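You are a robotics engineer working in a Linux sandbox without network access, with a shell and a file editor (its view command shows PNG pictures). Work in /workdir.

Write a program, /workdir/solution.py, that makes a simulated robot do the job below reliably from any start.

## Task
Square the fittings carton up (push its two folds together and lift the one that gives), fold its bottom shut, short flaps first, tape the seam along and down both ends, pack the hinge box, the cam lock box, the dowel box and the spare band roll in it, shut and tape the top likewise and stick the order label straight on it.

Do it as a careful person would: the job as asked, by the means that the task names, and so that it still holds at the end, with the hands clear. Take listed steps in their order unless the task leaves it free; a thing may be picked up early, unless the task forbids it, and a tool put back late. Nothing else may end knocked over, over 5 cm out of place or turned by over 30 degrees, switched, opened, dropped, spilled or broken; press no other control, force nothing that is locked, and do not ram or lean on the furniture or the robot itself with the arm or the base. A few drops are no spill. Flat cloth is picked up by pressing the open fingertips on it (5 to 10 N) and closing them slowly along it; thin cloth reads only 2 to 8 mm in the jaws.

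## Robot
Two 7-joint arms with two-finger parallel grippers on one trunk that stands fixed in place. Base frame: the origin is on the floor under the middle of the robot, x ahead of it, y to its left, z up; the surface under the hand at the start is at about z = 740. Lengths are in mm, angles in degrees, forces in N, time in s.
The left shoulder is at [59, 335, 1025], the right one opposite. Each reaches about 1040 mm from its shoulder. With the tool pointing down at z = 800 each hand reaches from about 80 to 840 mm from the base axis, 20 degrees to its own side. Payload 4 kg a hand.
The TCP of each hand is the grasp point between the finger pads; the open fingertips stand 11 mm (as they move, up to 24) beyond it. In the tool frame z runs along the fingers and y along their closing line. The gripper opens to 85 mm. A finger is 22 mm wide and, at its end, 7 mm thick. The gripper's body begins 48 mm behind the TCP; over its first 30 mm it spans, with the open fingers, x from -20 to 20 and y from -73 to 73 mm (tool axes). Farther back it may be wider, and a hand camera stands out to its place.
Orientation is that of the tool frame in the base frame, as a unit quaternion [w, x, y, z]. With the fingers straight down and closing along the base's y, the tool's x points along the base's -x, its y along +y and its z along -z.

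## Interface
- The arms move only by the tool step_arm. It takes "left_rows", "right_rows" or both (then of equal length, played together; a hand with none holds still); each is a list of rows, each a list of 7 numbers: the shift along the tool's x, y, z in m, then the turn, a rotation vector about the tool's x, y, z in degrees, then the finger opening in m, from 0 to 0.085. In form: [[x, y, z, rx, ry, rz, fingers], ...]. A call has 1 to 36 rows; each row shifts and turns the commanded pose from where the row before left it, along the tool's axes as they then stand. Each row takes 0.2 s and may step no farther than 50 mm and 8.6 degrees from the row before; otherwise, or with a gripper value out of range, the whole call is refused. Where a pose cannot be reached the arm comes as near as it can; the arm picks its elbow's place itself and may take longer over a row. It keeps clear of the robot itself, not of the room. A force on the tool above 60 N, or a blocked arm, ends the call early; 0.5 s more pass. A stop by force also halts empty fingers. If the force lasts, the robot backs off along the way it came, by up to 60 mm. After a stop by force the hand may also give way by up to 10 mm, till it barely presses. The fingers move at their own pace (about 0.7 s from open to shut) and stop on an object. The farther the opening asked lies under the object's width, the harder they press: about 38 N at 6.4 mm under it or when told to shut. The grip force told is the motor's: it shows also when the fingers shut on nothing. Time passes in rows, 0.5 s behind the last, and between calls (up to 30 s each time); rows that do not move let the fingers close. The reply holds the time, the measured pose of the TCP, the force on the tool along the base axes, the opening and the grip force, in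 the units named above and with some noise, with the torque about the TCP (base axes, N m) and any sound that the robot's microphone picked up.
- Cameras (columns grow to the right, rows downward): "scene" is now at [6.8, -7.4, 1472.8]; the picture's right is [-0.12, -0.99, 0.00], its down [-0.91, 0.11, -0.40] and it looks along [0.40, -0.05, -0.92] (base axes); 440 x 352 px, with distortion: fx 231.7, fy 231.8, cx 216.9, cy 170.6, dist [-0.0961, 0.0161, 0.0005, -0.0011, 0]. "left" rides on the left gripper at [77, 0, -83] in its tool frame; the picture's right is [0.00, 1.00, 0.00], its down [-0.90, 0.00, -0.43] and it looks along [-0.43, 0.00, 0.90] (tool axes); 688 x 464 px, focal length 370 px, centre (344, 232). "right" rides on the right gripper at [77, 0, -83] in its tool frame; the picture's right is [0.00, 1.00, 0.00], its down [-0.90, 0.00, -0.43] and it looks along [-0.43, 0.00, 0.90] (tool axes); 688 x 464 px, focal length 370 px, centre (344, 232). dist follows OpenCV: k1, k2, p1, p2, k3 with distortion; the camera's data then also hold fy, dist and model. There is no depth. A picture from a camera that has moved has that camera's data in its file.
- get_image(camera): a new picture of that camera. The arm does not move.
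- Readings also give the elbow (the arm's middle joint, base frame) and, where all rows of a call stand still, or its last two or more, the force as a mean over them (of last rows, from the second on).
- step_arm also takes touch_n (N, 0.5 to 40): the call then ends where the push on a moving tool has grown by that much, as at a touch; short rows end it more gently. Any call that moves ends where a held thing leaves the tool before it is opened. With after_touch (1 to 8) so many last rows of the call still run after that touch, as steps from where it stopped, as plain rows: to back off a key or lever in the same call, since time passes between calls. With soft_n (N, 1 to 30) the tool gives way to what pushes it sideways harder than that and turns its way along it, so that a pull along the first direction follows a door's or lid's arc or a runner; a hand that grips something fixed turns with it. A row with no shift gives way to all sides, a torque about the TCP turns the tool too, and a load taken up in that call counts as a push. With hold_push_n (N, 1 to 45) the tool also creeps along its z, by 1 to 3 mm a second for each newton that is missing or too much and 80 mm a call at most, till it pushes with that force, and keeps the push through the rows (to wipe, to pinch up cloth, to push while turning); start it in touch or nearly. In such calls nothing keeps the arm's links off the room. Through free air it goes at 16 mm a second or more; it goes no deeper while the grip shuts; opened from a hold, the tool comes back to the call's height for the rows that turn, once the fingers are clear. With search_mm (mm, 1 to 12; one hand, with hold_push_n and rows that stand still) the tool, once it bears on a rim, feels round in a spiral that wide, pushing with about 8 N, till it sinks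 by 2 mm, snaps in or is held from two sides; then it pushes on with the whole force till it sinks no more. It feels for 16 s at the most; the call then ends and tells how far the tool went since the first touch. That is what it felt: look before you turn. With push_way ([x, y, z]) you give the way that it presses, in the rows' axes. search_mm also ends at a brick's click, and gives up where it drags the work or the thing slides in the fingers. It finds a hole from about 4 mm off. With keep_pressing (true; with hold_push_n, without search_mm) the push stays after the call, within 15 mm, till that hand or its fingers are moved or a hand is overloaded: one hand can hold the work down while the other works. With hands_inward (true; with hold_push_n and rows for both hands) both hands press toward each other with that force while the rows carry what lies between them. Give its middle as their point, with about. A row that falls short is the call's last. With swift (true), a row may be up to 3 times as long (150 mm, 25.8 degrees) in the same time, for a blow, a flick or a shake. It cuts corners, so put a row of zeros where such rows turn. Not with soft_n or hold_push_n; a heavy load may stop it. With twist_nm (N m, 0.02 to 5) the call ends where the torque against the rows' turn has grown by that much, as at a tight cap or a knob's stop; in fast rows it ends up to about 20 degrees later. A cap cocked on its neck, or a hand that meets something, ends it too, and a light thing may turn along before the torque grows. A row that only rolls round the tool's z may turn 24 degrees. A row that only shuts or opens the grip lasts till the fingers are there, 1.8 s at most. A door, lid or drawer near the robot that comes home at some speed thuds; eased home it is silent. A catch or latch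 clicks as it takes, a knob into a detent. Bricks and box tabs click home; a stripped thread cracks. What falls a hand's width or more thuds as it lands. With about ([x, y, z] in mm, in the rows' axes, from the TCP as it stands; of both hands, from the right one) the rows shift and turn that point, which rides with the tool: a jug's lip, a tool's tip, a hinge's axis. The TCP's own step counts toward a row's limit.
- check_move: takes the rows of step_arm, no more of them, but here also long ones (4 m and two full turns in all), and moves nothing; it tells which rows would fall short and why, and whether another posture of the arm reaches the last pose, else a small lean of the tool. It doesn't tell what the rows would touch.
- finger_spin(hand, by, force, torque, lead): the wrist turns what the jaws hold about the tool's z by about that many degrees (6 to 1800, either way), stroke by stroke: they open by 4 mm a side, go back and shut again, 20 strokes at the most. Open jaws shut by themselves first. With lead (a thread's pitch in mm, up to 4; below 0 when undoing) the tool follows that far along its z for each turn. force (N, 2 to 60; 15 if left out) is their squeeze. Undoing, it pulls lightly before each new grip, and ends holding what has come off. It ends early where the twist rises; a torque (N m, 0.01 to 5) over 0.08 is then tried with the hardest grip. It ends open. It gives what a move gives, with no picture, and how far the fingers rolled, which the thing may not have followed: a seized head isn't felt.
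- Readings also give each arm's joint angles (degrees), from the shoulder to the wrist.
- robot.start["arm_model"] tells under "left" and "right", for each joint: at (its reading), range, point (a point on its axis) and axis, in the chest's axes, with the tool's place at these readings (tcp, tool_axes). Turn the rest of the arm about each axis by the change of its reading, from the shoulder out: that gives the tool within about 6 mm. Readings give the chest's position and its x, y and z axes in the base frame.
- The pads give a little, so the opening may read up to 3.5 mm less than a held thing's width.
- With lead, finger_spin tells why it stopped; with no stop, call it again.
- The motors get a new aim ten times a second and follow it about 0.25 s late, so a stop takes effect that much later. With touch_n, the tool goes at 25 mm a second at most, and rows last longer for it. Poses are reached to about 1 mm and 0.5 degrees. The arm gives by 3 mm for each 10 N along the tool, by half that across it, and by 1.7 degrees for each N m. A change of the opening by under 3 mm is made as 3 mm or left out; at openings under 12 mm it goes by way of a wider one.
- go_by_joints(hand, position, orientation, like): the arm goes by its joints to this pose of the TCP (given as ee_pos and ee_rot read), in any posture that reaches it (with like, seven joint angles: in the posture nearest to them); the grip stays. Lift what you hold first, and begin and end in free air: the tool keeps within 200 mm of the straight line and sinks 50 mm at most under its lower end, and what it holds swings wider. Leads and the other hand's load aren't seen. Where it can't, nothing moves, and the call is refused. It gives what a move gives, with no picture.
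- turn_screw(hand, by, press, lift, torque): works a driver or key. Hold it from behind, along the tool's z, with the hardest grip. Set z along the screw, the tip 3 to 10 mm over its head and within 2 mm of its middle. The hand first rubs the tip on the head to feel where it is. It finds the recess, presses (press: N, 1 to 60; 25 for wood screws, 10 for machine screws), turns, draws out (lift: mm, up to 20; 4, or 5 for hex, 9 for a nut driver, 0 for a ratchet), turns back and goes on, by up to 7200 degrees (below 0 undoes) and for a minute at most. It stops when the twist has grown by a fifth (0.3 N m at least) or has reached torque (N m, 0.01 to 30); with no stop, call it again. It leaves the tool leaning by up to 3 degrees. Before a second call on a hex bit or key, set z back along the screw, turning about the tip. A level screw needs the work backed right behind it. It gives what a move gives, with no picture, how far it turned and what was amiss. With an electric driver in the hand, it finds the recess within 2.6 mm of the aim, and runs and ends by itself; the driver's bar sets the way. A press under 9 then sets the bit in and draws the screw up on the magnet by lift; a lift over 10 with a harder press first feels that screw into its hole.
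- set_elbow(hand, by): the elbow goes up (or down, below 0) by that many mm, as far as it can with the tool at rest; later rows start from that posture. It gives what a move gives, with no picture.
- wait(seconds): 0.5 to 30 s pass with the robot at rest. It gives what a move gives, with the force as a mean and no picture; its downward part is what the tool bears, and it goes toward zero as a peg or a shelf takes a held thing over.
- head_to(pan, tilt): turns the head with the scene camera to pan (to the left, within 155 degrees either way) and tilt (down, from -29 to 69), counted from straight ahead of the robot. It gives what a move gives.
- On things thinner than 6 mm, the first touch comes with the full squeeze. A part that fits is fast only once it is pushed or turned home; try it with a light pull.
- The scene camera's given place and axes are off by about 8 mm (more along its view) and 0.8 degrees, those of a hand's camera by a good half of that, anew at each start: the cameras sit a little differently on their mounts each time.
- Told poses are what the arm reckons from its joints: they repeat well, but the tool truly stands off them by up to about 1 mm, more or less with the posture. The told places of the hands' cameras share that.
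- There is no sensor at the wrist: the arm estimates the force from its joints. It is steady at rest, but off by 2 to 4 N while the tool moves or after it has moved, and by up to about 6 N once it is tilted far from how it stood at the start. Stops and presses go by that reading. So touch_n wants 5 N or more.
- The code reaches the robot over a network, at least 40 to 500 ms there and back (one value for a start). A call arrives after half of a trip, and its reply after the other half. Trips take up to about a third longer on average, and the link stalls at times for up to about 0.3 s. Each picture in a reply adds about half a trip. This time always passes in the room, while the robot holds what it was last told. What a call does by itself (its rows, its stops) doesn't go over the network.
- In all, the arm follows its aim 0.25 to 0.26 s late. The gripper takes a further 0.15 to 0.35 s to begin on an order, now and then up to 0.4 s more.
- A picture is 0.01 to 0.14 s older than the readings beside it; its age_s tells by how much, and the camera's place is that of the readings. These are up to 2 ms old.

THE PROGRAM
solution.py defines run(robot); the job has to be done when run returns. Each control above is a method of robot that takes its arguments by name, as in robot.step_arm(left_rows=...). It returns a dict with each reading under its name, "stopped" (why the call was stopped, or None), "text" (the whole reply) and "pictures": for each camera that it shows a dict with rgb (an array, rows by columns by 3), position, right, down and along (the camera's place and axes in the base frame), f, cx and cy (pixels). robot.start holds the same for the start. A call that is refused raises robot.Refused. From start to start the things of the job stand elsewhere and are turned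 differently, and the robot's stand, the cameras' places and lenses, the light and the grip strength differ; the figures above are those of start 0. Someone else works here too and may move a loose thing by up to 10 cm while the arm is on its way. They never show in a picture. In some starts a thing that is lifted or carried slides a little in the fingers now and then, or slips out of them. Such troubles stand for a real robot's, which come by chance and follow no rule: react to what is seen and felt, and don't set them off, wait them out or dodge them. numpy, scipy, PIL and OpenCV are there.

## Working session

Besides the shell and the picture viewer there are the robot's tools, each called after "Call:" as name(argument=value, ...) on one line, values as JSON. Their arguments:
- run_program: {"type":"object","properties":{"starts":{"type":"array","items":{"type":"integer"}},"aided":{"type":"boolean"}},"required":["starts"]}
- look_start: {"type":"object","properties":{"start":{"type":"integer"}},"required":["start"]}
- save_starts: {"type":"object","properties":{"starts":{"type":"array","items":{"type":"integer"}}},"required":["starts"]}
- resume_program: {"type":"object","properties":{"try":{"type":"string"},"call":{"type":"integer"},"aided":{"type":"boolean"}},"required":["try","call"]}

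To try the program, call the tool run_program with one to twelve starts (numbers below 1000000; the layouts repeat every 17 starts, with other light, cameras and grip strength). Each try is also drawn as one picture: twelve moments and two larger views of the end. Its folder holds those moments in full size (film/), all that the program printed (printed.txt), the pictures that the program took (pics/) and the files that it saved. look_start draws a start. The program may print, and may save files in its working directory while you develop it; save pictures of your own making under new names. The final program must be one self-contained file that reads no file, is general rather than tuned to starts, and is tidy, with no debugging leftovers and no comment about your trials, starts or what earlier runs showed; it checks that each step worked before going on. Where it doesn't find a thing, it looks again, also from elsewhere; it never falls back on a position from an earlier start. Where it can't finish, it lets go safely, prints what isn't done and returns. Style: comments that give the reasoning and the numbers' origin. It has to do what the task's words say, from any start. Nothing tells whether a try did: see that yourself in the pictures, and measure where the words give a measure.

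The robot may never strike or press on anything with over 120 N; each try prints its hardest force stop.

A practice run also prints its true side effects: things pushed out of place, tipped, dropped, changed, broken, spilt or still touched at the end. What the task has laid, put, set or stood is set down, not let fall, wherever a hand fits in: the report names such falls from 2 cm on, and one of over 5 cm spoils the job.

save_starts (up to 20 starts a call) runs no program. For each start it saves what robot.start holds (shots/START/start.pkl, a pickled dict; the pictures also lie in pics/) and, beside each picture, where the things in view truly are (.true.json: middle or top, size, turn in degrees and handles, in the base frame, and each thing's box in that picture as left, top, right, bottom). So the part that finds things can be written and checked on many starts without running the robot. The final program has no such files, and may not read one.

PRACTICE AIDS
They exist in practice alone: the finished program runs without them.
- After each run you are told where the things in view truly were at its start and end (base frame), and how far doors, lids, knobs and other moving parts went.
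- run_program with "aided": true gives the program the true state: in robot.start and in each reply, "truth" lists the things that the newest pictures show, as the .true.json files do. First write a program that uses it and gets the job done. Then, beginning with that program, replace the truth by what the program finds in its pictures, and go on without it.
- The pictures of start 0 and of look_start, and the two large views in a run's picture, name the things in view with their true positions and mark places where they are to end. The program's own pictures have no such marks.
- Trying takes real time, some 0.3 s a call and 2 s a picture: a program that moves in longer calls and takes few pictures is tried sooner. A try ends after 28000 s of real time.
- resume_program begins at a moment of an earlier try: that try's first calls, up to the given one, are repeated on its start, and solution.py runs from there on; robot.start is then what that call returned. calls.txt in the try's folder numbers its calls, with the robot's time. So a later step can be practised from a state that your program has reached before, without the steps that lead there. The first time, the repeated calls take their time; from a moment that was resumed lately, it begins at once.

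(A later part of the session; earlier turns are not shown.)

```bash
cd /workdir && cat src/eyes.py
```

```text
# ---------------------------------------------------------------- seeing

def block(u, w, z):
    """The corners of a box, from its three spans."""
    return np.array([(a, b, c) for a in u for b in w for c in z], float)


def drum(u, w, radius, z):
    return np.array([(u + radius * cos(a), w + radius * sin(a), c) for c in z for a in range(0, 360, 15)])


# With the table balanced to grey, a colour is told by a = (R - G) / sum and b = (G - B) / sum, which shade
# leaves alone. Each has a test on a, b and the brightness over the table's, and a mix of R, G and B that falls
# off at its edge.
COLOURS = {
    'brown': (lambda a, b, v: (a > .03) & (b > .045) & (a < 1.7 * b), (1, 0, -1)),
    'orange': (lambda a, b, v: (a + b > .22) & (a > .1), (1, 0, -1)),
    'blue': (lambda a, b, v: (a + b < -.13) & (b < -.05), (-1, 0, 1)),
    'green': (lambda a, b, v: (a < -.06) & (b > .01), (-1, 1, 0)),
    'yellow': (lambda a, b, v: (b > .12) & (a < .5 * b) & (a > -.02), (0, 1, -1)),
    'white': (lambda a, b, v: (v > 1.16) & (a + b < .04), (1, 0, 0)),
}


class Model:
    """A thing's looks in one stance: convex solids of one colour about a middle at some height. They may hang on
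    further values with a likely spread. It looks the same again after turning by period."""

    def __init__(self, colour, solids, height=TABLE, period=180, values=(), spread=()):
        self.colour, self.height, self.period = colour, height, period
        self.values, self.spread = vec(*values), vec(*spread)
        self.solids = solids if callable(solids) else lambda: solids

    def at(self, place, values=None):
        return [place.put(s) for s in self.solids(*(self.values if values is None else values))]


class View:
    """A picture and its camera; error is how that camera is shifted (mm) and turned (degrees) on its mount."""

    def __init__(self, name, picture, error):
        self.name, self.error = name, error
        self.rgb = np.asarray(picture['rgb'], np.float32)
        self.position = vec(*picture['position'])
        self.axes = np.array([picture[k] for k in ('right', 'down', 'along')], float)
        self.focal = vec(picture['f'], picture.get('fy', picture['f']))
        self.centre, self.lens = vec(picture['cx'], picture['cy']), picture.get('dist')
        self.hidden = np.zeros(self.rgb.shape[:2], np.uint8)
        self.masks = {}

    def local(self, points):
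        return ((points - self.position) @ self.axes.T - self.error[:3]) @ matrix(np.radians(self.error[3:]))

    def project(self, points):
        local = self.local(points)
        p = np.clip(local[..., :2] / np.maximum(local[..., 2:], 5), -20, 20)
        if self.lens is not None:
            k1, k2, p1, p2, k3 = self.lens
            r = np.minimum((p * p).sum(-1, keepdims=True), 2.5)
            p = p * (1 + r * (k1 + r * (k2 + r * k3)) + 2 * p @ [[p2], [p1]]) + r * (p2, p1)
        return self.centre + self.focal * p

    def read(self, image, pixels, outside=0):
        """The image's values at these pixels."""
        flat = pixels.reshape(-1, 2).astype(np.float32)
        flat = np.pad(flat, ((0, 256 - len(flat) % 256), (0, 0))).reshape(-1, 256, 2)
        values = cv2.remap(image, flat, None, cv2.INTER_LINEAR, borderValue=(outside,) * 3)
        return values.reshape(-1, *image.shape[2:])[:pixels.size // 2].reshape(pixels.shape[:-1] + image.shape[2:])

    def draw(self, solids, grow=0):
        mask = np.zeros_like(self.hidden)
        for solid in solids:
            if self.local(solid)[:, 2].min() > 5:
                cv2.fillConvexPoly(mask, cv2.convexHull(np.int32(self.project(solid) * 8)), 1, shift=3)
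        return cv2.dilate(mask, np.ones((2 * grow + 1,) * 2, np.uint8))

    def mask(self, colour):
        if colour not in self.masks:
            r, g, b = np.moveaxis(cv2.GaussianBlur(self.rgb, (0, 0), .7), 2, 0)
            total = r + g + b + .05
            self.masks[colour] = np.float32(COLOURS[colour][0]((r - g) / total, (g - b) / total, total / 3))
        return self.masks[colour]

    def edges(self, solids, colour, reach, hidden):
        """Looks for the solids' outline, up to reach mm off where they would show.

        Returns for each find its two corners and share between them, the pixel and the normal;
        and how many places were looked at."""
        ends, shares, normals, first = [], [], [], 0
        for solid in solids:
            pixels = self.project(solid)
            hull = cv2.convexHull(np.float32(pixels), returnPoints=False)[:, 0]
            for i, j in zip(hull, np.roll(hull, -1)):
                side = pixels[j] - pixels[i]
                n = min(int(norm(side) / 5 + .6), 150)
                ends += [(first + i, first + j)] * n
                shares += [(k + .5) / n for k in range(n)]
                normals += [vec(side[1], -side[0]) / max(norm(side), 1)] * n
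            first += len(solid)
        ends, shares, normals = np.reshape(ends, (-1, 2)).astype(int), vec(*shares)[:, None], np.reshape(normals, (-1, 2))
        corners = np.vstack(solids)
        points = corners[ends[:, 0]] * (1 - shares) + corners[ends[:, 1]] * shares
        pixels = self.project(points)
        depth = np.maximum(self.local(points)[:, 2], 40)
        span = np.maximum(reach * self.focal[0] / depth, 1.5)[:, None]
        keep = (self.read(self.draw(solids), pixels + 2 * normals) == 0) & (self.read(hidden, pixels, 1) == 0)
        ends, shares, normals, pixels, span = (a[keep] for a in (ends, shares, normals, pixels, span))
        steps = np.arange(-1 * math.ceil(span.max(initial=2)) - 3, span.max(initial=2) + 3.1, .5)
        lines = pixels[:, None] + steps[:, None] * normals[:, None]
        level = self.read(self.rgb @ np.float32(COLOURS[colour][1]), lines)
        inside, covered = self.read(self.mask(colour), lines), self.read(hidden, lines, 1)
        # Four samples are two pixels: about the cameras' blur.
        fall = sum(np.roll(level, k, 1) - np.roll(level, -k, 1) for k in (1, 2, 3, 4)) / 4
        likely = np.maximum(np.roll(inside, 3, 1), np.roll(inside, 6, 1)) > .4
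        likely &= (np.roll(covered, -4, 1) == 0) & (abs(steps) <= span) & (fall > .06)
        likely &= (fall >= np.roll(fall, 1, 1)) & (fall >= np.roll(fall, -1, 1))
        best = np.argmax(likely * fall * (1 - .4 * abs(steps) / span), 1)
        rows = np.flatnonzero(likely[np.arange(len(best)), best])
        before, peak, after = (fall[rows, best[rows] + k] for k in (-1, 0, 1))
        off = steps[best[rows]] + .25 * (after - before) / (2 * peak - before - after + 1e-6)
        return (ends[rows], shares[rows], pixels[rows] + off[:, None] * normals[rows], normals[rows]), len(best)


def search(model, views, hidden, spots):
    """The few places among spots that have the model's colour within its outline and not around it."""
    solids = model.solids(*model.values)
    chance = np.random.default_rng(0)
    inner = np.array([chance.dirichlet([.3] * 4) @ s[chance.choice(len(s), 4, False)] for s in (solids * 48)[:48]])
    hull = cv2.convexHull(np.float32(np.vstack(solids)[:, :2]))[:, 0]
    rim = np.linspace(hull, np.roll(hull, 1, 0), 9)[:8].swapaxes(0, 1).reshape(-1, 2)
    rim = rim[np.linspace(0, len(rim), 33)[:32].astype(int)]
    outer = np.c_[rim + 18 * (rim - hull.mean(0)) / np.linalg.norm(rim - hull.mean(0), axis=1, keepdims=True),
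                  np.full(32, inner[:, 2].mean())]
    points, weights = np.vstack([inner, outer]), np.r_[np.ones(48), -np.ones(32)]
    kernel = np.ones((7, 7), np.uint8)
    maps = [(cv2.morphologyEx(v.mask(model.colour), cv2.MORPH_CLOSE, kernel) * 2 - 1) * (1 - h) for v, h in zip(views, hidden)]
    spots = np.c_[spots, np.full(len(spots), model.height)]
    spots = spots[sum(v.read(cv2.dilate(m, kernel, iterations=3), v.project(spots)) > 0 for v, m in zip(views, maps)) > 0]
    found = []
    for yaw in -np.arange(0, model.period, 10 if len(spots) else 360):
        placed = spots[:, None] + points @ turned(Z, yaw).T
        scores = sum(v.read(m, v.project(placed)) @ weights for v, m in zip(views, maps))
        found += [(scores[k], Place(*spots[k], yaw)) for k in np.argsort(-scores)[:6]]
    places = []
    for _, place in sorted(found, key=lambda f: -f[0]):
        if all(norm(place.middle - p.middle) > 25 or abs(wrap(place.yaw - p.yaw, model.period)) > 25 for p in places):
            places.append(place)
    return places[:4]


def fit(model, place, views, hidden, errors=(), reaches=(14, 8, 4, 3), loose=(100, 100, 40), first=None):
    """Draws the model onto its edges in the views; errors are those of cameras, to be found along with it.

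    Returns the place, the model's values, and which share of the outline was found, of how many looks."""
    n = 3 + len(model.values)
    x = np.concatenate([place.middle[:2], [place.yaw], model.values, *errors])
    # The cameras are told to be some 5 mm and 0.5 degrees off.
    prior = np.concatenate([x[:n], np.zeros(6 * len(errors))])
    x[3:n] = model.values if first is None else first
    spread = np.concatenate([loose, model.spread, *[[5, 5, 5, .5, .5, .5]] * len(errors)])

    def solids(x):
        for k, error in enumerate(errors):
            error[:] = x[n + 6 * k:][:6]
        return model.at(Place(x[0], x[1], place.middle[2], x[2]), x[3:n])

    def misses(x, finds):
        corners = np.vstack(solids(x))
        return np.concatenate([((v.project(corners[ends[:, 0]] * (1 - share) + corners[ends[:, 1]] * share) - pixel)
                                * normal).sum(1) for v, ((ends, share, pixel, normal), _) in zip(views, finds)])

    for reach in reaches:
        finds = [v.edges(solids(x), model.colour, reach, h) for v, h in zip(views, hidden)]
        for scale in (reach / 3, reach / 5):
            weight = 1 / np.sqrt(1 + (misses(x, finds) / scale) ** 2) / 2
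            x = least_squares(lambda x: np.r_[misses(x, finds) * weight, (x - prior) / spread], x,
                              x_scale=spread, method='lm', max_nfev=3 * len(x) + 3).x
    looks = sum(count for _, count in finds)
    share = (abs(misses(x, finds)) < 1.5).sum() / max(looks, 1)
    return Place(x[0], x[1], place.middle[2], x[2]), x[3:n], share, looks


def hand_parts(opening):
    """The hand as boxes in the tool's axes, a little oversize: body, camera, wrist, fingers and knuckles."""
    half = opening / 2
    parts = [block((-54, 40), (-60, 60), (-135, -50)), block((40, 97), (-47, 47), (-167, -84)),
             block((-44, 44), (-44, 44), (-350, -135))]
    for s in (-1, 1):
        parts += [block((-13, 13), (s * half, s * (half + 11)), (-28, tip_length(opening) + 1)),
                  block((-15, 15), (s * (half + 2), s * (42 + .75 * half)), (-52, -26))]
    return np.array(parts)


def hand_gap(pose, points):
    """How far the hand at this pose stays off the points."""
    parts, local = hand_parts(pose[2]), ((points - pose[0]) @ pose[1])[:, None]
    out = np.maximum(parts.min(1) - local, local - parts.max(1))
    return float((np.linalg.norm(np.maximum(out, 0), axis=2) + np.minimum(out.max(2), 0)).min(initial=100))


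def robot_solids(body):
    """Rough shapes of both arms, for what they hide."""
    solids = []
    for h in HANDS:
        p, R = body.pose(h)
        solids += [p + part @ R.T for part in hand_parts(body.opening(h))]
        joints = [*body.arm[h].forward(body.joints(h))[2][[1, 3, 5]], p - 130 * R[:, 2]]
        ball = block((-42, 42), (-42, 42), (-42, 42))
        solids += [a + f * (b - a) + ball for a, b in zip(joints, joints[1:]) for f in np.linspace(0, 1, 9)]
    return solids


# ---------------------------------------------------------------- the things

# Measured on the carton: 220 x 150 x 96 inside, of 3 mm board, with flaps of 75.
HALF_LENGTH, HALF_WIDTH, HALF_HEIGHT = 113.0, 78.0, 49.5      # outside, shut
SHORT_HINGE, LONG_HINGE = 44.5, 48.0      # from the middle of the walls
FLAP = 75.0
FOLD = 186.5        # from the middle of the flat carton
ON_SIDE, ON_FLAPS, ON_BOTTOM = TABLE + 78.5, TABLE + 124, TABLE + 49.5    # height of the walls' middle
FLOOR = TABLE + 6.5     # inside, on the short bottom flaps

CARTON, GUN, LABEL = 'carton', 'tape gun', 'order label'
GOODS = {'hinge box': ('blue', (110, 55, 35)), 'cam lock box': ('green', (80, 50, 30)),
         'dowel box': ('yellow', (70, 45, 32)), 'spare band roll': ('brown', (55, 55, 22))}


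def sheet(u, w, z):
    """A rectangle whose two ends along u lie at the two heights."""
    return np.array([(a, b, c) for a, c in zip(u, z) for b in w], float)


def good_models(colour, size):
    """As it lies, and for a box also tipped onto its side."""
    length, width, height = size
    if length == width:
        return [Model(colour, [drum(0, 0, length / 2, (0, height))], period=10)]
    return [Model(colour, [block((-length / 2, length / 2), (-w / 2, w / 2), (0, h))])
            for w, h in ((width, height), (height, width))]


def carton_model(height, short=0, long=0, other_end_open=True):
    """The squared carton. Its values are how far the corners are off square, and the angles of the short and
    long flaps on top; on its side, that is the end toward the robot."""
    def solids(shear, *angles):
        parts = [block((-HALF_LENGTH, HALF_LENGTH), (-HALF_WIDTH, HALF_WIDTH), (-LONG_HINGE, LONG_HINGE))]
        for end, four in ((1, angles), (-1, [0] * 4 * other_end_open)):
            for out, aside, angle in zip((X, -X, Y, -Y), (Y, Y, X, X), four):
                half, across, hinge = (HALF_LENGTH, HALF_WIDTH, SHORT_HINGE) if out[0] else (HALF_WIDTH, HALF_LENGTH, LONG_HINGE)
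                root, way = half * out + end * hinge * Z, end * cos(angle) * Z - sin(angle) * out
                parts.append(np.array([root + r * way + s * (across - 5) * aside for r in (0, FLAP + 1) for s in (-1, 1)]))
        axes = np.array([X, sin(shear) * X + cos(shear) * Y, Z])
        if height == ON_SIDE:
            axes = axes @ np.array([X, Z, -Y])
        return [part @ axes for part in parts]

    spread = [1 if a == 90 else 8 if a else 3 for a in (short, short, long, long)]
    period = 360 if height == ON_SIDE and not other_end_open else 180
    return Model('brown', solids, height, period, (0, short, short, long, long), (3 if other_end_open else .5, *spread))


# The upper layer of the flat carton: the back wall, and the left wall that rises to it.
FLAT = Model('brown', [sheet((-35, FOLD), (-48, 48), (12.5, 12.5)), sheet((-32, FOLD - 4), (-124.5, 124.5), (12.5, 12.5)),
                       sheet((-FOLD, -35), (-44, 44), (7, 12)), sheet((4 - FOLD, -38), (-122, 122), (7, 12))])
# The flaps are open, then the short ones creased, then the long ones, then all taped; creases spring back by 40 %.
FLAP_ANGLES = ((0, 0), (78, 0), (75, 53), (90, 90))
# The carton's forms in the order of the job.
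FORMS = [FLAT, carton_model(ON_SIDE), *[carton_model(ON_FLAPS, *angles) for angles in FLAP_ANGLES],
         carton_model(ON_SIDE, other_end_open=False), *[carton_model(ON_BOTTOM, *angles, False) for angles in FLAP_ANGLES]]

# The gun lies on its side plate, with u toward its nose and its origin where it is gripped: roll and handle.
GUN_MODEL = Model('orange', [drum(74.5, 27, 54, (7, 55)), block((-114.5, 15), (-10.5, 10.5), (16, 43))], period=360)
GUN_GRIP = 37       # height of the TCP on the handle, with the fingertips 3 mm under it
# The label juts out toward -u from its liner, which helps to find it.
LABEL_MODEL = Model('white', [sheet((-45, 45), (-30, 30), (0, 0))], TABLE + 75)
LINER_MODEL = Model('white', [sheet((-45, 45), (-30, 30), (0, 0)), sheet((4, 95), (-50, 50), (0, 0))], TABLE + 75, 360)
# Parts of other colours that are in the way all the same: the gun's nose and the dispenser's body.
EXTRAS = {GUN: [block((104, 193), (-45, 5), (3, 55))], LABEL: [block((6, 98), (-53, 53), (-75, 0))]}

SCENE = 'scene'
USED_DEPTH = 540    # of the table; what lies farther back is out of reach
SEEN, SURE = .5, .72    # shares of a thing's outline


def eye_pose(eye, target, side):
    """The pose that has the hand's camera at eye, looking at target from that side of the hand."""
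    along = unit(target - eye)
    up = unit(side - along * (side @ along))
    R = frame(.9 * along + .43 * up, .9 * up - .43 * along)
    return eye - R @ vec(77, 0, -83), R, 85


class Eyes:
    """Knows where and in which stance the things were last seen."""

    def __init__(self, body):
        self.body = body
        self.error = {camera: np.zeros(6) for camera in (SCENE, *HANDS)}
        # Until the table is seen: the part of it that lies under the hands.
        self.front, self.right, self.left, self.leaflet = 430, -400, 400, [(720, -400), (720, 400)]
        self.tint, self.level = {}, 0
        self.stances = {CARTON: [FLAT], GUN: [GUN_MODEL], LABEL: [LINER_MODEL], **{n: good_models(*GOODS[n]) for n in GOODS}}
        self.model = {name: models[0] for name, models in self.stances.items()}
        self.place, self.values = {}, {}

    def note(self, name, place, model=None, values=None):
        self.model[name] = model or self.model[name]
        if name == CARTON:
            self.stances[name] = [self.model[name]]
        self.place[name], self.values[name] = place.but(z=self.model[name].height), values

    def solids(self, name):
        place = self.place[name]
        return self.model[name].at(place, self.values[name]) + [place.put(s) for s in EXTRAS.get(name, [])]

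    def points(self, *names):
        """Points on the edges and faces of those of these things that stand on the table."""
        lines = [np.linspace(s[i], s[j], 2 + int(norm(s[i] - s[j]) / 12))
                 for name in names if name in self.place for s in self.solids(name)
                 for i in range(len(s)) for j in (range(i) if len(s) <= 8 else [i - 1])]
        return np.vstack([vec(0, 0, -1e4), *lines])

    def others(self, *names):
        return self.points(*[name for name in self.place if name not in names])

    def to_leaflet(self, points):
        x, y = points[..., 0], points[..., 1]
        (x0, y0), (x1, y1) = self.leaflet
        beside = np.maximum(0, np.maximum(y0 - y, y - y1))
        ahead = np.interp(y, (y0, y1), (x0, x1)) - x
        return np.where(beside > 0, np.hypot(beside, np.maximum(ahead, 0)), ahead)

    def room(self, points):
        """How far these points lie from the table's edges and in front of the leaflet, whichever is less."""
        x, y = points[..., 0], points[..., 1]
        return np.min([x - self.front, self.front + USED_DEPTH - x, y - self.right, self.left - y, self.to_leaflet(points)], 0)

    def leaflet_solid(self):
        """It leans back from its foot."""
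        return np.array([(x + back, y, TABLE + up) for x, y in self.leaflet for back, up in ((0, 0), (95, 265), (130, 0))])

    def spots(self, step, margin=0):
        """A grid over the table."""
        grid = np.mgrid[self.front:self.front + USED_DEPTH:step, self.right:self.left:step].reshape(2, -1).T
        return grid[self.room(grid) > margin]

    def view(self, camera, picture=None):
        """A picture in which the table is a grey of 1 and the robot is masked."""
        view = View(camera, picture or self.body.call('get_image', camera=camera)['pictures'][camera], self.error[camera])
        view.hidden = view.draw(robot_solids(self.body), 3 if camera == SCENE else 10)
        spots = self.spots(15, 20)
        pixels = view.project(np.c_[spots, np.full(len(spots), TABLE)])
        colours = view.read(view.rgb, pixels)[view.read(view.hidden, pixels, 1) == 0] + 1
        tints = colours / colours.mean(1, keepdims=True)
        known = self.tint.get(camera)
        # The light is warm, so the bare table is at most a tenth redder than it is blue.
        grey = abs(tints - (vec(1.06, 1, .94) if known is None else known)).max(1) < (.11 if known is None else .05)
        grey &= colours.mean(1) > 50
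        if grey.sum() > 30:
            self.tint.setdefault(camera, np.median(tints[grey], 0))
        level = np.median(colours[grey].mean(1)) if grey.sum() > 30 else 130
        view.rgb = view.rgb / np.float32(level * self.tint.get(camera, 1))
        return view

    def find_table(self, view):
        """The table's edges and the foot of the leaflet, where its grey ends in a picture from the head."""
        xs, ys = np.arange(150, 1200, 4), np.arange(-900, 900, 4)
        pixels = view.project(np.stack([*np.meshgrid(xs, ys, indexing='ij'), np.full((len(xs), len(ys)), TABLE)], -1))
        rgb, shown = view.read(view.rgb, pixels), view.read(view.hidden, pixels, 1) == 0

        def largest(mask):
            mask = cv2.morphologyEx(np.uint8(mask & shown), cv2.MORPH_OPEN, np.ones((3, 3), np.uint8))
            count, labels, sizes, _ = cv2.connectedComponentsWithStats(mask, connectivity=4)
            expect(count > 1 and sizes[1:, 4].max() > 1500, 'the table is not in sight')
            return labels == 1 + np.argmax(sizes[1:, 4])

        grey = (np.ptp(rgb, axis=2) < .1) & (abs(rgb.mean(2) - 1.05) < .25)
        card = (view.read(view.mask('brown'), pixels) > .5) & (rgb.mean(2) > .65)
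        table = grey & largest(cv2.dilate(np.uint8(card), np.ones((5, 5), np.uint8)) | grey)
        rows, columns = np.flatnonzero(table.sum(1) > 100), np.flatnonzero(table.sum(0) > 25)
        self.front, self.right, self.left = xs[rows[0]], ys[columns[0]], ys[columns[-1]]
        middle = abs(ys - (self.left + self.right) / 2) < 330
        white = largest((rgb.mean(2) > 1.3) & middle & (xs > self.front + 250)[:, None])
        # The leaflet's foot is the near side of what is white; it is 420 wide.
        first = np.argmax(white, 0)
        foot = np.flatnonzero(white.any(0) & (first < np.percentile(first[white.any(0)], 30) + 25))
        slope = np.median((first[foot[20:]] - first[foot[:-20]]) / (foot[20:] - foot[:-20]))
        x, y = np.median(xs[first[foot]] - slope * ys[foot]), np.median(ys[foot])
        self.leaflet = [(x + slope * end, end) for end in (y - 215, y + 215)]
        self.body.arm[RIGHT].wall = self.right - 145    # the room's wall runs that far from the table

    def covers(self, name, view):
        """What hides the thing in this view, or could be taken for it."""
        solids = [self.leaflet_solid()] if name != CARTON else []
        for other, place in self.place.items():
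            alike = {self.model[name].colour, self.model[other].colour} <= {'brown', 'orange'}
            nearer = other == CARTON and name in self.place and (
                norm((place.middle - view.position)[:2]) < norm((self.place[name].middle - view.position)[:2]))
            if other != name and (alike or nearer):
                solids += self.solids(other)
        return view.hidden | view.draw(solids, 1 if view.name == SCENE else 3)

    def match(self, name, model, views, hidden, place):
        """Fits a model from place on: the share of its outline that shows, its place and its values."""
        reaches = (28, 14, 8, 4, 3) if name == CARTON else (14, 8, 4, 3)
        place, values, share, looks = fit(model, place.but(z=model.height), views, hidden, reaches=reaches)
        if model is LINER_MODEL:
            place, _, share, looks = fit(LABEL_MODEL, place, views, hidden, reaches=(4, 3))
        if (abs(values - model.values) > 3 * model.spread + 2).any():
            share /= 2
        return share * min(1, looks / (12 if [v.name for v in views] == [SCENE] else 30)), place, model, values

    def see(self, name, views):
        """Notes where the thing is, if the views show it: where it was or, failing that, anywhere in any stance."""
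        hidden, last = [self.covers(name, v) for v in views], self.place.get(name)
        fits = [self.match(name, self.model[name], views, hidden, last)] if last else []
        if not fits or fits[0][0] < SURE or name == CARTON and len(self.stances[name]) > 1:
            spots = self.spots(12 if name == CARTON else 7)
            for model in self.stances[name]:
                places = search(model, views, hidden, spots) + ([last] if last and model is not self.model[name] else [])
                fits += [self.match(name, model, views, hidden, place) for place in places]
        share, place, model, values = max(fits, default=(0, None, None, None),
                                          key=lambda f: f[0] + .1 * bool(last and f[1].near(last, 15, 10)))
        if share > SEEN:
            if last and model.period == 180 and abs(wrap(place.yaw - last.yaw)) > 90:
                place, values = place.facing(last.yaw), None
            self.note(name, place, model, values)
        return share > SEEN

    def look(self, name, *cameras):
        return self.see(name, [self.view(camera) for camera in cameras])

    def slide(self, hand, colour, solids, spread, camera):
        """How a thing has slid between the pads, where solids tell in the tool's axes how it should lie:
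        along x and z, and turned about y. None if it does not show."""
        p, R = self.body.pose(hand)

        def slid(dx, dz, turn):
            return [p + (s @ turned(Y, turn).T + (dx, 0, dz)) @ R.T for s in solids]

        view, model = self.view(camera), Model(colour, slid, 0, values=(0, 0, 0), spread=spread)
        fits = [fit(model, Place(0, 0, 0, 0), [view], [view.hidden], (), (14, 8, 4, 3, 2), (1e-3,) * 3, first)
                for first in ((0, 0, 0), (0, 0, 12), (0, 0, -12))]
        _, values, share, looks = max(fits, key=lambda f: f[2])
        return values if share > SEEN and looks > 20 else None

    def calibrate(self, views):
        """Finds how the cameras sit on their mounts: that must make the flat carton fit all views at once."""
        hidden = [v.hidden for v in views]
        place, _, share, _ = fit(FLAT, self.place[CARTON], views, hidden, list(self.error.values()), (35, 25, 14, 8, 4, 3, 3))
        if share > SURE:
            self.note(CARTON, place)
        else:
            for error in self.error.values():
                error[:] = 0
        return share > SURE
```

```bash
cd /workdir && cat ev.sh res.sh mk.sh; grep -n "^==\|^!!\|->" runs/047_start0/log.txt | cut -c1-160; ls runs/047_start0 | head -5
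```

```text
#!/bin/bash
# ev.sh dir pattern [after] [before]
sed 's/ *#.*//; s/the commanded pose.*//; s/the force on the tool changed by as much as was asked/TOUCH/; s/ cpu.*//' /workdir/runs/$1/log.txt | grep -E -A${3:-0} -B${4:-0} "$2" | cut -c1-${W:-190}
#!/bin/bash
# res.sh run call [extra src]: solution.py that resumes from that state
cd /workdir; r=$1; c=$2; shift; shift
echo "STATE = $(cat runs/$r/state$c.txt)" > src/state.py; ./mk.sh core eyes skills job dbg state "$@"
#!/bin/bash
cd /workdir; cat $(for f in "$@"; do echo src/$f.py; done) > solution.py; python3 -m py_compile solution.py
1:== 0 square the carton up call 0
24:  -> work_spots [550 60 864] y-90 [466 180 864] y-25
25:  -> squaring_place [548 27 740] y-90
50:!! Trying to square the carton up: the spare band roll slipped out of the fingers.
69:== 0 square the carton up call 66
70:  -> work_spots [562 100 864] y-90 [514 140 864] y-25
71:  -> squaring_place [549 72 740] y-90
122:== 1 stand it bottom up call 120
134:== 2 fold the short bottom flaps call 135
142:== 3 fold the long bottom flaps call 144
177:== 4 tape the bottom call 184
193:  -> gun_slide [0. 0. 0.]
201:  -> gun_slide [0. 0. 0.]
229:  -> gun_slide [0. 0. 0.]
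235:== 5 turn it over call 234
241:  -> bare_seam 0.0 0.0
277:== 6 stand it upright call 281
287:== 7 pack it and fold the short top flaps call 292
293:!! Trying to pack it and fold the short top flaps: something is in the way.
318:== 7 pack it and fold the short top flaps call 320
325:!! Trying to pack it and fold the short top flaps: something is in the way.
347:== 7 pack it and fold the short top flaps call 346
354:!! Trying to pack it and fold the short top flaps: something is in the way.
376:== 7 pack it and fold the short top flaps call 372
383:!! Trying to pack it and fold the short top flaps: something is in the way.
388:!! Not done: pack it and fold the short top flaps; fold the long top flaps; tape the top; stick the label on.
calls.txt
film
film.png
log.txt
o007_car.jpg
```

```bash
cd /workdir && for s in 1 8 9 10 14; do echo "--- $s"; grep  "^!!\|bare_seam\|label_skew\|snap" runs/047_start$s/log.txt | sed 's/ e\[.*|/ /' | cut -c1-150; done
```

```text
--- 1
170 tape_seam:1284  r[386 222 1028]  573,100,864 y-15 t90 W 89 89 90 B 90 90 90 90 T . 0 . .  snap  # t443 [12 56 -52 124 -159 59 72]
186 bare_seam:1299  l[432 196 1041]  573,101,864 y-15 t90 W 89 . 90 B 90 90 90 90 T 0 . . .  # t477 [14 4 -31 114 42 57 -148]
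  -> bare_seam 0.0 0.2
!! Trying to pack it and fold the short top flaps: the hinge box is not in the fingers.
434 tape_seam:1284  r[389 224 953]  614,253,790 y-15 t90 W 89 89 90 B . 89 90 90 T 90 90 90 90  snap  # t1115 [-1 103 -84 121 12 -45 -49]
448 bare_seam:1299  l[433 198 966]  614,253,790 y-15 t90 W 89 . 90 B . 89 90 90 T 90 90 90 90  # t1145 [78 11 40 125 40 38 -150]
  -> bare_seam 0.0 1.0
478 label_skew:1533  r[560 181 1062]  614,253,790 y-15 t90 W 89 89 90 B . . . . T 90 90 90 90  # t1233 [45 52 -38 33 52 88 -63]
  fit label_skew [608 221 839] -15.9 [] 100.0 66
  -> label_skew 1.0
!! Not done: the tape leaves card bare.
--- 8
155 tape_seam:1284  r[392 45 1028]  598,-42,864 y-5 t90 W 89 89 90 B 90 90 90 90 T . 0 . .  snap  # t405 [-21 55 -48 131 -105 52 44]
168 bare_seam:1299  l[443 25 1040]  598,-41,864 y-5 t90 W 89 . 90 B 90 90 90 90 T 0 . . .  # t433 [77 26 28 86 24 71 -151]
  -> bare_seam 0.0 0.0
372 tape_seam:1280  r[362 52 928]  612,116,790 y-5 t90 W 89 89 90 B . 89 90 . T 90 90 90 90  rip, rip, snap, rip  # t969 [-24 82 -53 133 -112 41 87]
373 tape_seam:1284  r[394 50 952]  612,116,790 y-5 t90 W 89 89 90 B . 89 90 . T 90 90 90 90  snap  # t972 [-28 81 -61 128 -108 32 64]
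387 bare_seam:1299  l[444 30 965]  612,116,790 y-5 t90 W 89 89 90 B . 89 90 . T 90 90 90 90  # t1002 [93 38 55 95 5 56 -139]
  -> bare_seam 0.0 0.0
420 label_skew:1533  r[573 39 1063]  612,116,790 y-5 t90 W 89 89 90 B . . . . T 90 90 90 90  # t1115 [30 34 -26 66 36 69 -59]
  fit label_skew [611 82 839] -5.7 [] 100.0 66
  -> label_skew 0.8
!! The carton is packed, taped and labelled.
--- 9
142 tape_seam:1284  r[400 204 1026]  588,83,864 y-15 t90 W 89 89 90 B 90 90 90 90 T 0 . . .  snap  # t355 [3 64 -60 124 -154 54 79]
156 bare_seam:1299  l[446 176 1041]  588,83,864 y-15 t90 W 89 . 90 B 90 90 90 90 T 0 . 1 .  # t386 [64 6 21 112 37 54 -143]
  -> bare_seam 0.0 0.0
!! Trying to pack it and fold the short top flaps: the hinge box slipped out of the fingers.
!! Trying to stand it upright: the carton is not as expected.
!! Trying to stand it upright: the carton is not as expected.
!! Trying to pack it and fold the short top flaps: something is in the way.
!! Trying to pack it and fold the short top flaps: the spare band roll slipped out of the fingers.
556 tape_seam:1280  r[370 214 926]  630,234,790 y-15 t90 W 89 89 90 B . 89 90 . T 90 90 90 90  rip, rip, snap, rip  # t1293 [-1 104 -79 124 19 -48 -40
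557 tape_seam:1284  r[402 206 951]  630,234,790 y-15 t90 W 89 89 90 B . 89 90 . T 90 90 90 90  snap  # t1296 [-4 104 -84 122 12 -42 -48]
571 bare_seam:1299  l[449 179 966]  630,234,790 y-15 t90 W 89 89 90 B . 89 90 . T 90 90 90 90  # t1325 [88 17 54 121 29 35 -140]
  -> bare_seam 0.0 0.0
603 label_skew:1533  r[576 159 1062]  630,234,790 y-15 t90 W 89 89 90 B . . . . T 90 90 90 90  # t1424 [46 48 -21 37 37 83 -58]
  fit label_skew [623 201 839] -16.9 [] 100.0 66
  -> label_skew 2.0
!! The carton is packed, taped and labelled.
--- 10
159 tape_seam:1284  r[384 222 1027]  549,68,864 y-25 t90 W 89 89 90 B 90 90 90 90 T . 0 . .  snap  # t424 [9 81 -79 127 4 -71 -66]
172 bare_seam:1299  l[426 186 1042]  549,68,864 y-25 t90 W 89 . 90 B 90 90 90 90 T 0 . . .  # t452 [-4 1 -47 117 39 49 -136]
  -> bare_seam 0.0 0.0
386 tape_seam:1284  r[386 221 955]  615,209,790 y-25 t90 W 89 89 90 B . 89 90 . T 90 90 90 90  snap, rip, snap  # t999 [6 108 -88 125 12 -66 -42]
401 bare_seam:1299  l[427 187 966]  615,209,790 y-25 t90 W 89 89 90 B . 89 90 . T 90 90 90 90  # t1030 [57 7 15 128 49 37 -151]
  -> bare_seam 0.0 0.0
430 label_skew:1533  r[548 141 1061]  615,209,790 y-25 t90 W 89 89 90 B . . . . T 90 90 90 90  # t1122 [33 52 -63 48 -110 -91 107]
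  fit label_skew [600 181 839] -26.8 [] 100.0 68
  -> label_skew 2.2
!! The carton is packed, taped and labelled.
--- 14
173 tape_seam:1284  r[421 159 1025]  599,25,864 y-20 t90 W 90 90 90 B 90 90 90 90 T 0 . . .  snap  # t432 [-4 68 -62 127 -150 55 83]
187 bare_seam:1299  l[465 129 1041]  599,25,864 y-20 t90 W 90 . 90 B 90 90 90 90 T 0 . 1 .  # t463 [55 10 10 106 37 55 -142]
  -> bare_seam 0.0 0.0
397 tape_seam:1284  r[422 163 954]  651,172,790 y-20 t90 W 90 90 90 B . 89 90 90 T 90 90 90 90  snap, rip, snap  # t1002 [-10 103 -83 126 13 -47 -49]
411 bare_seam:1299  l[466 133 966]  651,172,790 y-20 t90 W 90 90 90 B . 89 90 90 T 90 90 90 90  # t1031 [89 22 56 116 18 34 -128]
  -> bare_seam 0.0 0.2
443 label_skew:1533  r[590 100 1062]  651,172,790 y-20 t90 W 90 90 90 B . . . . T 90 90 90 90  # t1132 [35 44 -32 50 44 78 -61]
  fit label_skew [638 139 839] -19.1 [] 100.0 68
  -> label_skew 0.8
!! The carton is packed, taped and labelled.
```

```bash
cd /workdir && for s in 1 8 10; do echo "--- $s"; W=150 ./ev.sh 047_start$s "tape_seam|gun_slide|true gun" | sed 's/ W 8.*T [0-9. ]*//' | tail -26; done
```

```text
--- 1
  -> gun_slide [0. 0. 0.]
  true gun: dx -2.0 z at centre 1.5 turn -1.3
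419 tape_seam:1262  r[764 127 982] e[0 -0 1] F[-2 0 -3] g22/21 | 614,253,790 y-15 t90
420 tape_seam:1264  r[740 131 982] e[4 -4 1] F[3 -2 -4] g22/21 | 614,253,790 y-15 t90rip
421 tape_seam:1266  r[719 138 1031] e[0 -1 4] F[-0 1 1] g22/21 | 614,253,790 y-15 t90rip, rip
422 tape_seam:1269  r[663 152 1031] e[1 -1 6] F[-2 0 7] g22/21 | 614,253,790 y-15 t90rip, rip
423 tape_seam:1272  l[517 199 897] e[0 0 0] F[-3 0 1] g61/2 | 614,253,790 y-15 t90STOP stopped in row 3 (left h
424 tape_seam:1272  l[518 199 899] e[-0 0 0] F[-1 1 2] g56/0 r[662 152 1031] e[0 -1 6] F[-1 -1 7] g22/21 | 614,253,790 y-15 t90 W 89 89 90 B . 89 90 9
425 tape_seam:1273  l[543 295 898] e[0 -0 -0] F[-1 0 0] g56/0 | 614,253,790 y-15 t90
426 tape_seam:1274  l[615 257 895] e[0 -0 0] F[-2 -1 1] g60/0 | 614,253,790 y-15 t90
--
428 tape_seam:1275  l[611 243 869] e[-0 0 -1] F[-3 1 0] g60/0 | 614,253,790 y-15 t90
429 tape_seam:1276  l[612 243 860] e[1 0 10] F[-3 1 17] g62/3 | 614,253,790 y-15 t90
430 tape_seam:1277  r[495 195 1022] e[0 -1 5] F[-1 -0 6] g22/21 | 614,253,790 y-15 t90rip, rip, rip, rip, rip
431 tape_seam:1277  r[372 228 980] e[-1 0 1] F[-3 -0 2] g22/21 | 614,253,790 y-15 t90rip, rip, rip
432 tape_seam:1278  r[357 232 962] e[-3 1 -1] F[-7 2 -3] g22/22 | 614,253,790 y-15 t90
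433 tape_seam:1280  r[357 232 929] e[-3 1 -0] F[-6 2 -3] g22/21 | 614,253,790 y-15 t90
434 tape_seam:1284  r[389 224 953] e[-1 1 -0] F[-6 2 -5] g22/21 | 614,253,790 y-15 t90snap
435 tape_seam:1286  r[393 223 967] e[0 0 0] F[-3 0 -5] g22/20 | 614,253,790 y-15 t90
436 tape_seam:1287  r[417 216 1077] e[-1 -1 -0] F[-4 -0 -4] g22/20 | 614,253,790 y-15 t90
437 tape_seam:1288  l[611 243 889] e[0 0 0] F[-2 -1 -2] g60/0 | 614,253,790 y-15 t90STOP stopped in row 4 (left
438 tape_seam:1288  l[610 243 890] e[-0 0 0] F[0 -1 -2] g60/0 r[417 216 1077] e[-1 -0 1] F[-2 2 -5] g22/21 | 614,253,790 y-15 t90 W 89 89 90 B . 89 90
439 tape_seam:1289  l[624 290 960] e[0 -0 0] F[-1 2 -1] g60/0 | 614,253,790 y-15 t90
--
  -> gun_slide [0. 0. 0.]
  true gun: dx -1.8 z at centre 0.4 turn -0.9
--- 8
355 tape_seam:1259  r[798 16 1058] e[0 -0 -1] F[2 -4 -6] g22/44 | 612,116,790 y-5 t90
--
  -> gun_slide [0. 0. 0.]
  true gun: dx -0.5 z at centre 0.8 turn -0.1
359 tape_seam:1262  r[784 17 981] e[1 -1 0] F[1 -4 -6] g22/44 | 612,116,790 y-5 t90
360 tape_seam:1264  r[758 18 983] e[3 -2 2] F[6 -4 -6] g22/43 | 612,116,790 y-5 t90rip
361 tape_seam:1266  r[738 20 1032] e[2 -1 5] F[2 -4 1] g22/44 | 612,116,790 y-5 t90rip, rip
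362 tape_seam:1269  r[679 25 1032] e[1 -1 6] F[4 -4 3] g22/44 | 612,116,790 y-5 t90rip, rip
363 tape_seam:1272  l[529 46 898] e[0 0 0] F[-0 -1 -1] g56/0 | 612,116,790 y-5 t90STOP stopped in row 3 (left ha
364 tape_seam:1272  l[528 46 898] e[-1 0 -0] F[-0 -0 -1] g56/0 r[679 26 1032] e[1 -0 6] F[2 -5 2] g22/44 | 612,116,790 y-5 t90 W 89 89 90 B . 89 90 . 
365 tape_seam:1273  l[536 146 898] e[-1 0 0] F[1 -1 -0] g56/0 | 612,116,790 y-5 t90
366 tape_seam:1274  l[614 120 895] e[0 0 1] F[-1 -2 3] g60/0 | 612,116,790 y-5 t90
367 tape_seam:1275  l[612 104 869] e[-0 -1 -1] F[-2 -2 1] g60/0 | 612,116,790 y-5 t90
368 tape_seam:1276  l[613 105 860] e[0 -0 11] F[-4 2 21] g61/4 | 612,116,790 y-5 t90
369 tape_seam:1277  r[506 41 1024] e[1 1 5] F[2 -4 3] g22/45 | 612,116,790 y-5 t90rip, rip, rip, rip, rip
370 tape_seam:1277  r[378 50 982] e[-0 0 1] F[2 -3 2] g22/44 | 612,116,790 y-5 t90rip, rip, rip
371 tape_seam:1278  r[362 52 961] e[-4 1 -3] F[-4 -2 -5] g22/44 | 612,116,790 y-5 t90rip
372 tape_seam:1280  r[362 52 928] e[-4 1 -3] F[-4 -3 -4] g22/44 | 612,116,790 y-5 t90rip, rip, snap, rip
373 tape_seam:1284  r[394 50 952] e[-2 1 -2] F[-3 -4 -7] g22/44 | 612,116,790 y-5 t90snap
374 tape_seam:1286  r[401 49 967] e[0 1 -1] F[1 -3 -8] g22/43 | 612,116,790 y-5 t90
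375 tape_seam:1287  r[426 46 1078] e[1 0 -0] F[2 -3 -7] g22/44 | 612,116,790 y-5 t90
376 tape_seam:1288  l[612 105 889] e[-0 0 -0] F[-2 -1 2] g60/0 | 612,116,790 y-5 t90
377 tape_seam:1289  l[616 155 960] e[-1 -0 -0] F[-1 -3 2] g60/0 | 612,116,790 y-5 t90
--
  -> gun_slide [0. 0. 0.]
  true gun: dx -0.4 z at centre 0.1 turn 0.4
--- 10
--
  -> gun_slide [0. 0. 0.]
  true gun: dx -0.0 z at centre 1.9 turn -1.0
372 tape_seam:1262  r[741 59 981] e[0 -0 -0] F[2 0 -5] g22/29 | 615,209,790 y-25 t90
373 tape_seam:1264  r[718 69 982] e[3 -3 1] F[5 -2 -3] g22/29 | 615,209,790 y-25 t90rip
374 tape_seam:1266  r[698 78 1033] e[0 -1 6] F[3 -1 3] g22/29 | 615,209,790 y-25 t90rip, rip, rip
375 tape_seam:1269  r[645 103 1032] e[-0 -0 5] F[3 -1 4] g22/28 | 615,209,790 y-25 t90rip, rip
376 tape_seam:1272  l[512 174 899] e[0 0 0] F[-0 -0 -0] g56/0 | 615,209,790 y-25 t90STOP stopped in row 3 (left 
377 tape_seam:1272  l[511 174 899] e[0 0 0] F[-0 -0 -1] g56/0 r[645 103 1032] e[0 -1 5] F[2 -1 4] g22/29 | 615,209,790 y-25 t90 W 89 89 90 B . 89 90 .
378 tape_seam:1273  l[552 265 898] e[-0 0 -0] F[-1 -1 -1] g56/0 | 615,209,790 y-25 t90
379 tape_seam:1274  l[617 214 895] e[0 0 0] F[-2 -1 0] g60/0 | 615,209,790 y-25 t90
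380 tape_seam:1275  l[609 200 870] e[-1 -1 -0] F[-2 1 -1] g60/0 | 615,209,790 y-25 t90
381 tape_seam:1276  l[611 200 860] e[0 -1 10] F[-3 2 16] g61/3 | 615,209,790 y-25 t90
382 tape_seam:1277  r[487 174 1024] e[0 -1 4] F[2 1 4] g22/29 | 615,209,790 y-25 t90rip, rip, rip, rip, rip
383 tape_seam:1277  r[370 228 982] e[-0 0 1] F[2 -1 2] g22/28 | 615,209,790 y-25 t90rip, rip, rip
384 tape_seam:1278  r[356 235 962] e[-3 1 -2] F[-3 0 -4] g22/28 | 615,209,790 y-25 t90
385 tape_seam:1280  r[356 234 929] e[-3 1 -2] F[-3 1 -5] g22/29 | 615,209,790 y-25 t90rip
386 tape_seam:1284  r[386 221 955] e[-2 0 -1] F[-2 2 -5] g22/29 | 615,209,790 y-25 t90snap, rip, snap
387 tape_seam:1286  r[391 219 969] e[0 -0 0] F[2 0 -6] g22/28 | 615,209,790 y-25 t90
388 tape_seam:1287  r[414 208 1080] e[-0 -1 1] F[2 -1 -5] g22/29 | 615,209,790 y-25 t90
389 tape_seam:1288  l[610 200 889] e[0 0 0] F[-1 -0 -1] g60/0 | 615,209,790 y-25 t90STOP stopped in row 4 (left 
390 tape_seam:1288  l[610 200 889] e[-0 -0 -1] F[-2 -1 -1] g60/0 r[414 208 1079] e[-0 -1 -1] F[2 -1 -5] g22/29 | 615,209,790 y-25 t90 W 89 89 90 B . 8
391 tape_seam:1289  l[631 246 960] e[0 0 0] F[-1 0 0] g60/0 | 615,209,790 y-25 t90
--
  -> gun_slide [0. 0. 0.]
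  true gun: dx 0.2 z at centre 0.8 turn -0.6
```

```bash
cd /workdir && ls runs/047_start1/pics | tail -40 | tr '\n' ' '; ls runs/047_start1/film; cat runs/047_start1/printed.txt; cat m.py
```

```text
440_left.json 440_left.png 441_right.json 441_right.png 442_scene.json 442_scene.png 446_right.json 446_right.png 450_right.json 450_right.png 451_scene.json 451_scene.png 456_right.json 456_right.png 457_scene.json 457_scene.png 482_right.json 482_right.png 483_scene.json 483_scene.png 489_left.json 489_left.png 490_scene.json 490_scene.png 491_left.json 491_left.png 494_right.json 494_right.png 501_right.json 501_right.png 502_scene.json 502_scene.png 504_right.json 504_right.png 519_right.json 519_right.png 520_scene.json 520_scene.png 521_right.json 521_right.png 00_0s.png
01_78s.png
02_176s.png
03_240s.png
04_415s.png
05_577s.png
06_690s.png
07_818s.png
08_986s.png
09_1063s.png
10_1146s.png
11_1246s.png
Trying to pack it and fold the short top flaps: the hinge box is not in the fingers.
Not done: the tape leaves card bare.
#!/usr/bin/env python3
# montage: m.py out cols scale [r] files...
import sys
from PIL import Image, ImageDraw
out,cols,sc=sys.argv[1],int(sys.argv[2]),float(sys.argv[3])
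fs=sys.argv[4:]; r=False
if fs[0]=='r': r=True; fs=fs[1:]
ims=[Image.open(f).convert('RGB') for f in fs]
if r: ims=[i.rotate(180) if 'scene' not in f else i for i,f in zip(ims,fs)]
w=int(max(i.width for i in ims)*sc); h=int(max(i.height for i in ims)*sc)
W=Image.new('RGB',(w*min(cols,len(ims)),h*((len(ims)+cols-1)//cols)))
for k,(i,f) in enumerate(zip(ims,fs)):
    s=min(w/i.width,h/i.height)
    j=i.resize((int(i.width*s),int(i.height*s)),Image.LANCZOS)
    ImageDraw.Draw(j).text((3,3),f.split('/')[-1][:-4] if cols<9 else '',fill=(255,255,0))
    W.paste(j,(w*(k%cols),h*(k//cols)))
W.save('/workdir/v/'+out+'.png')
```

```bash
cd /workdir && f=""; for s in 1 8 9 10 14; do a=$(grep -n "bare_seam:" runs/047_start$s/log.txt | tail -1 | cut -d: -f2 | cut -d' ' -f1); ls runs/047_start$s/pics/*_left.png | tail -1; f="$f $(ls runs/047_start$s/pics/*_left.png | tail -1)"; done; ./m.py a 3 0.9 $f runs/047_start1/pics/521_right.png
```

```text
runs/047_start1/pics/491_left.png
runs/047_start8/pics/437_left.png
runs/047_start9/pics/611_left.png
runs/047_start10/pics/444_left.png
runs/047_start14/pics/458_left.png
```

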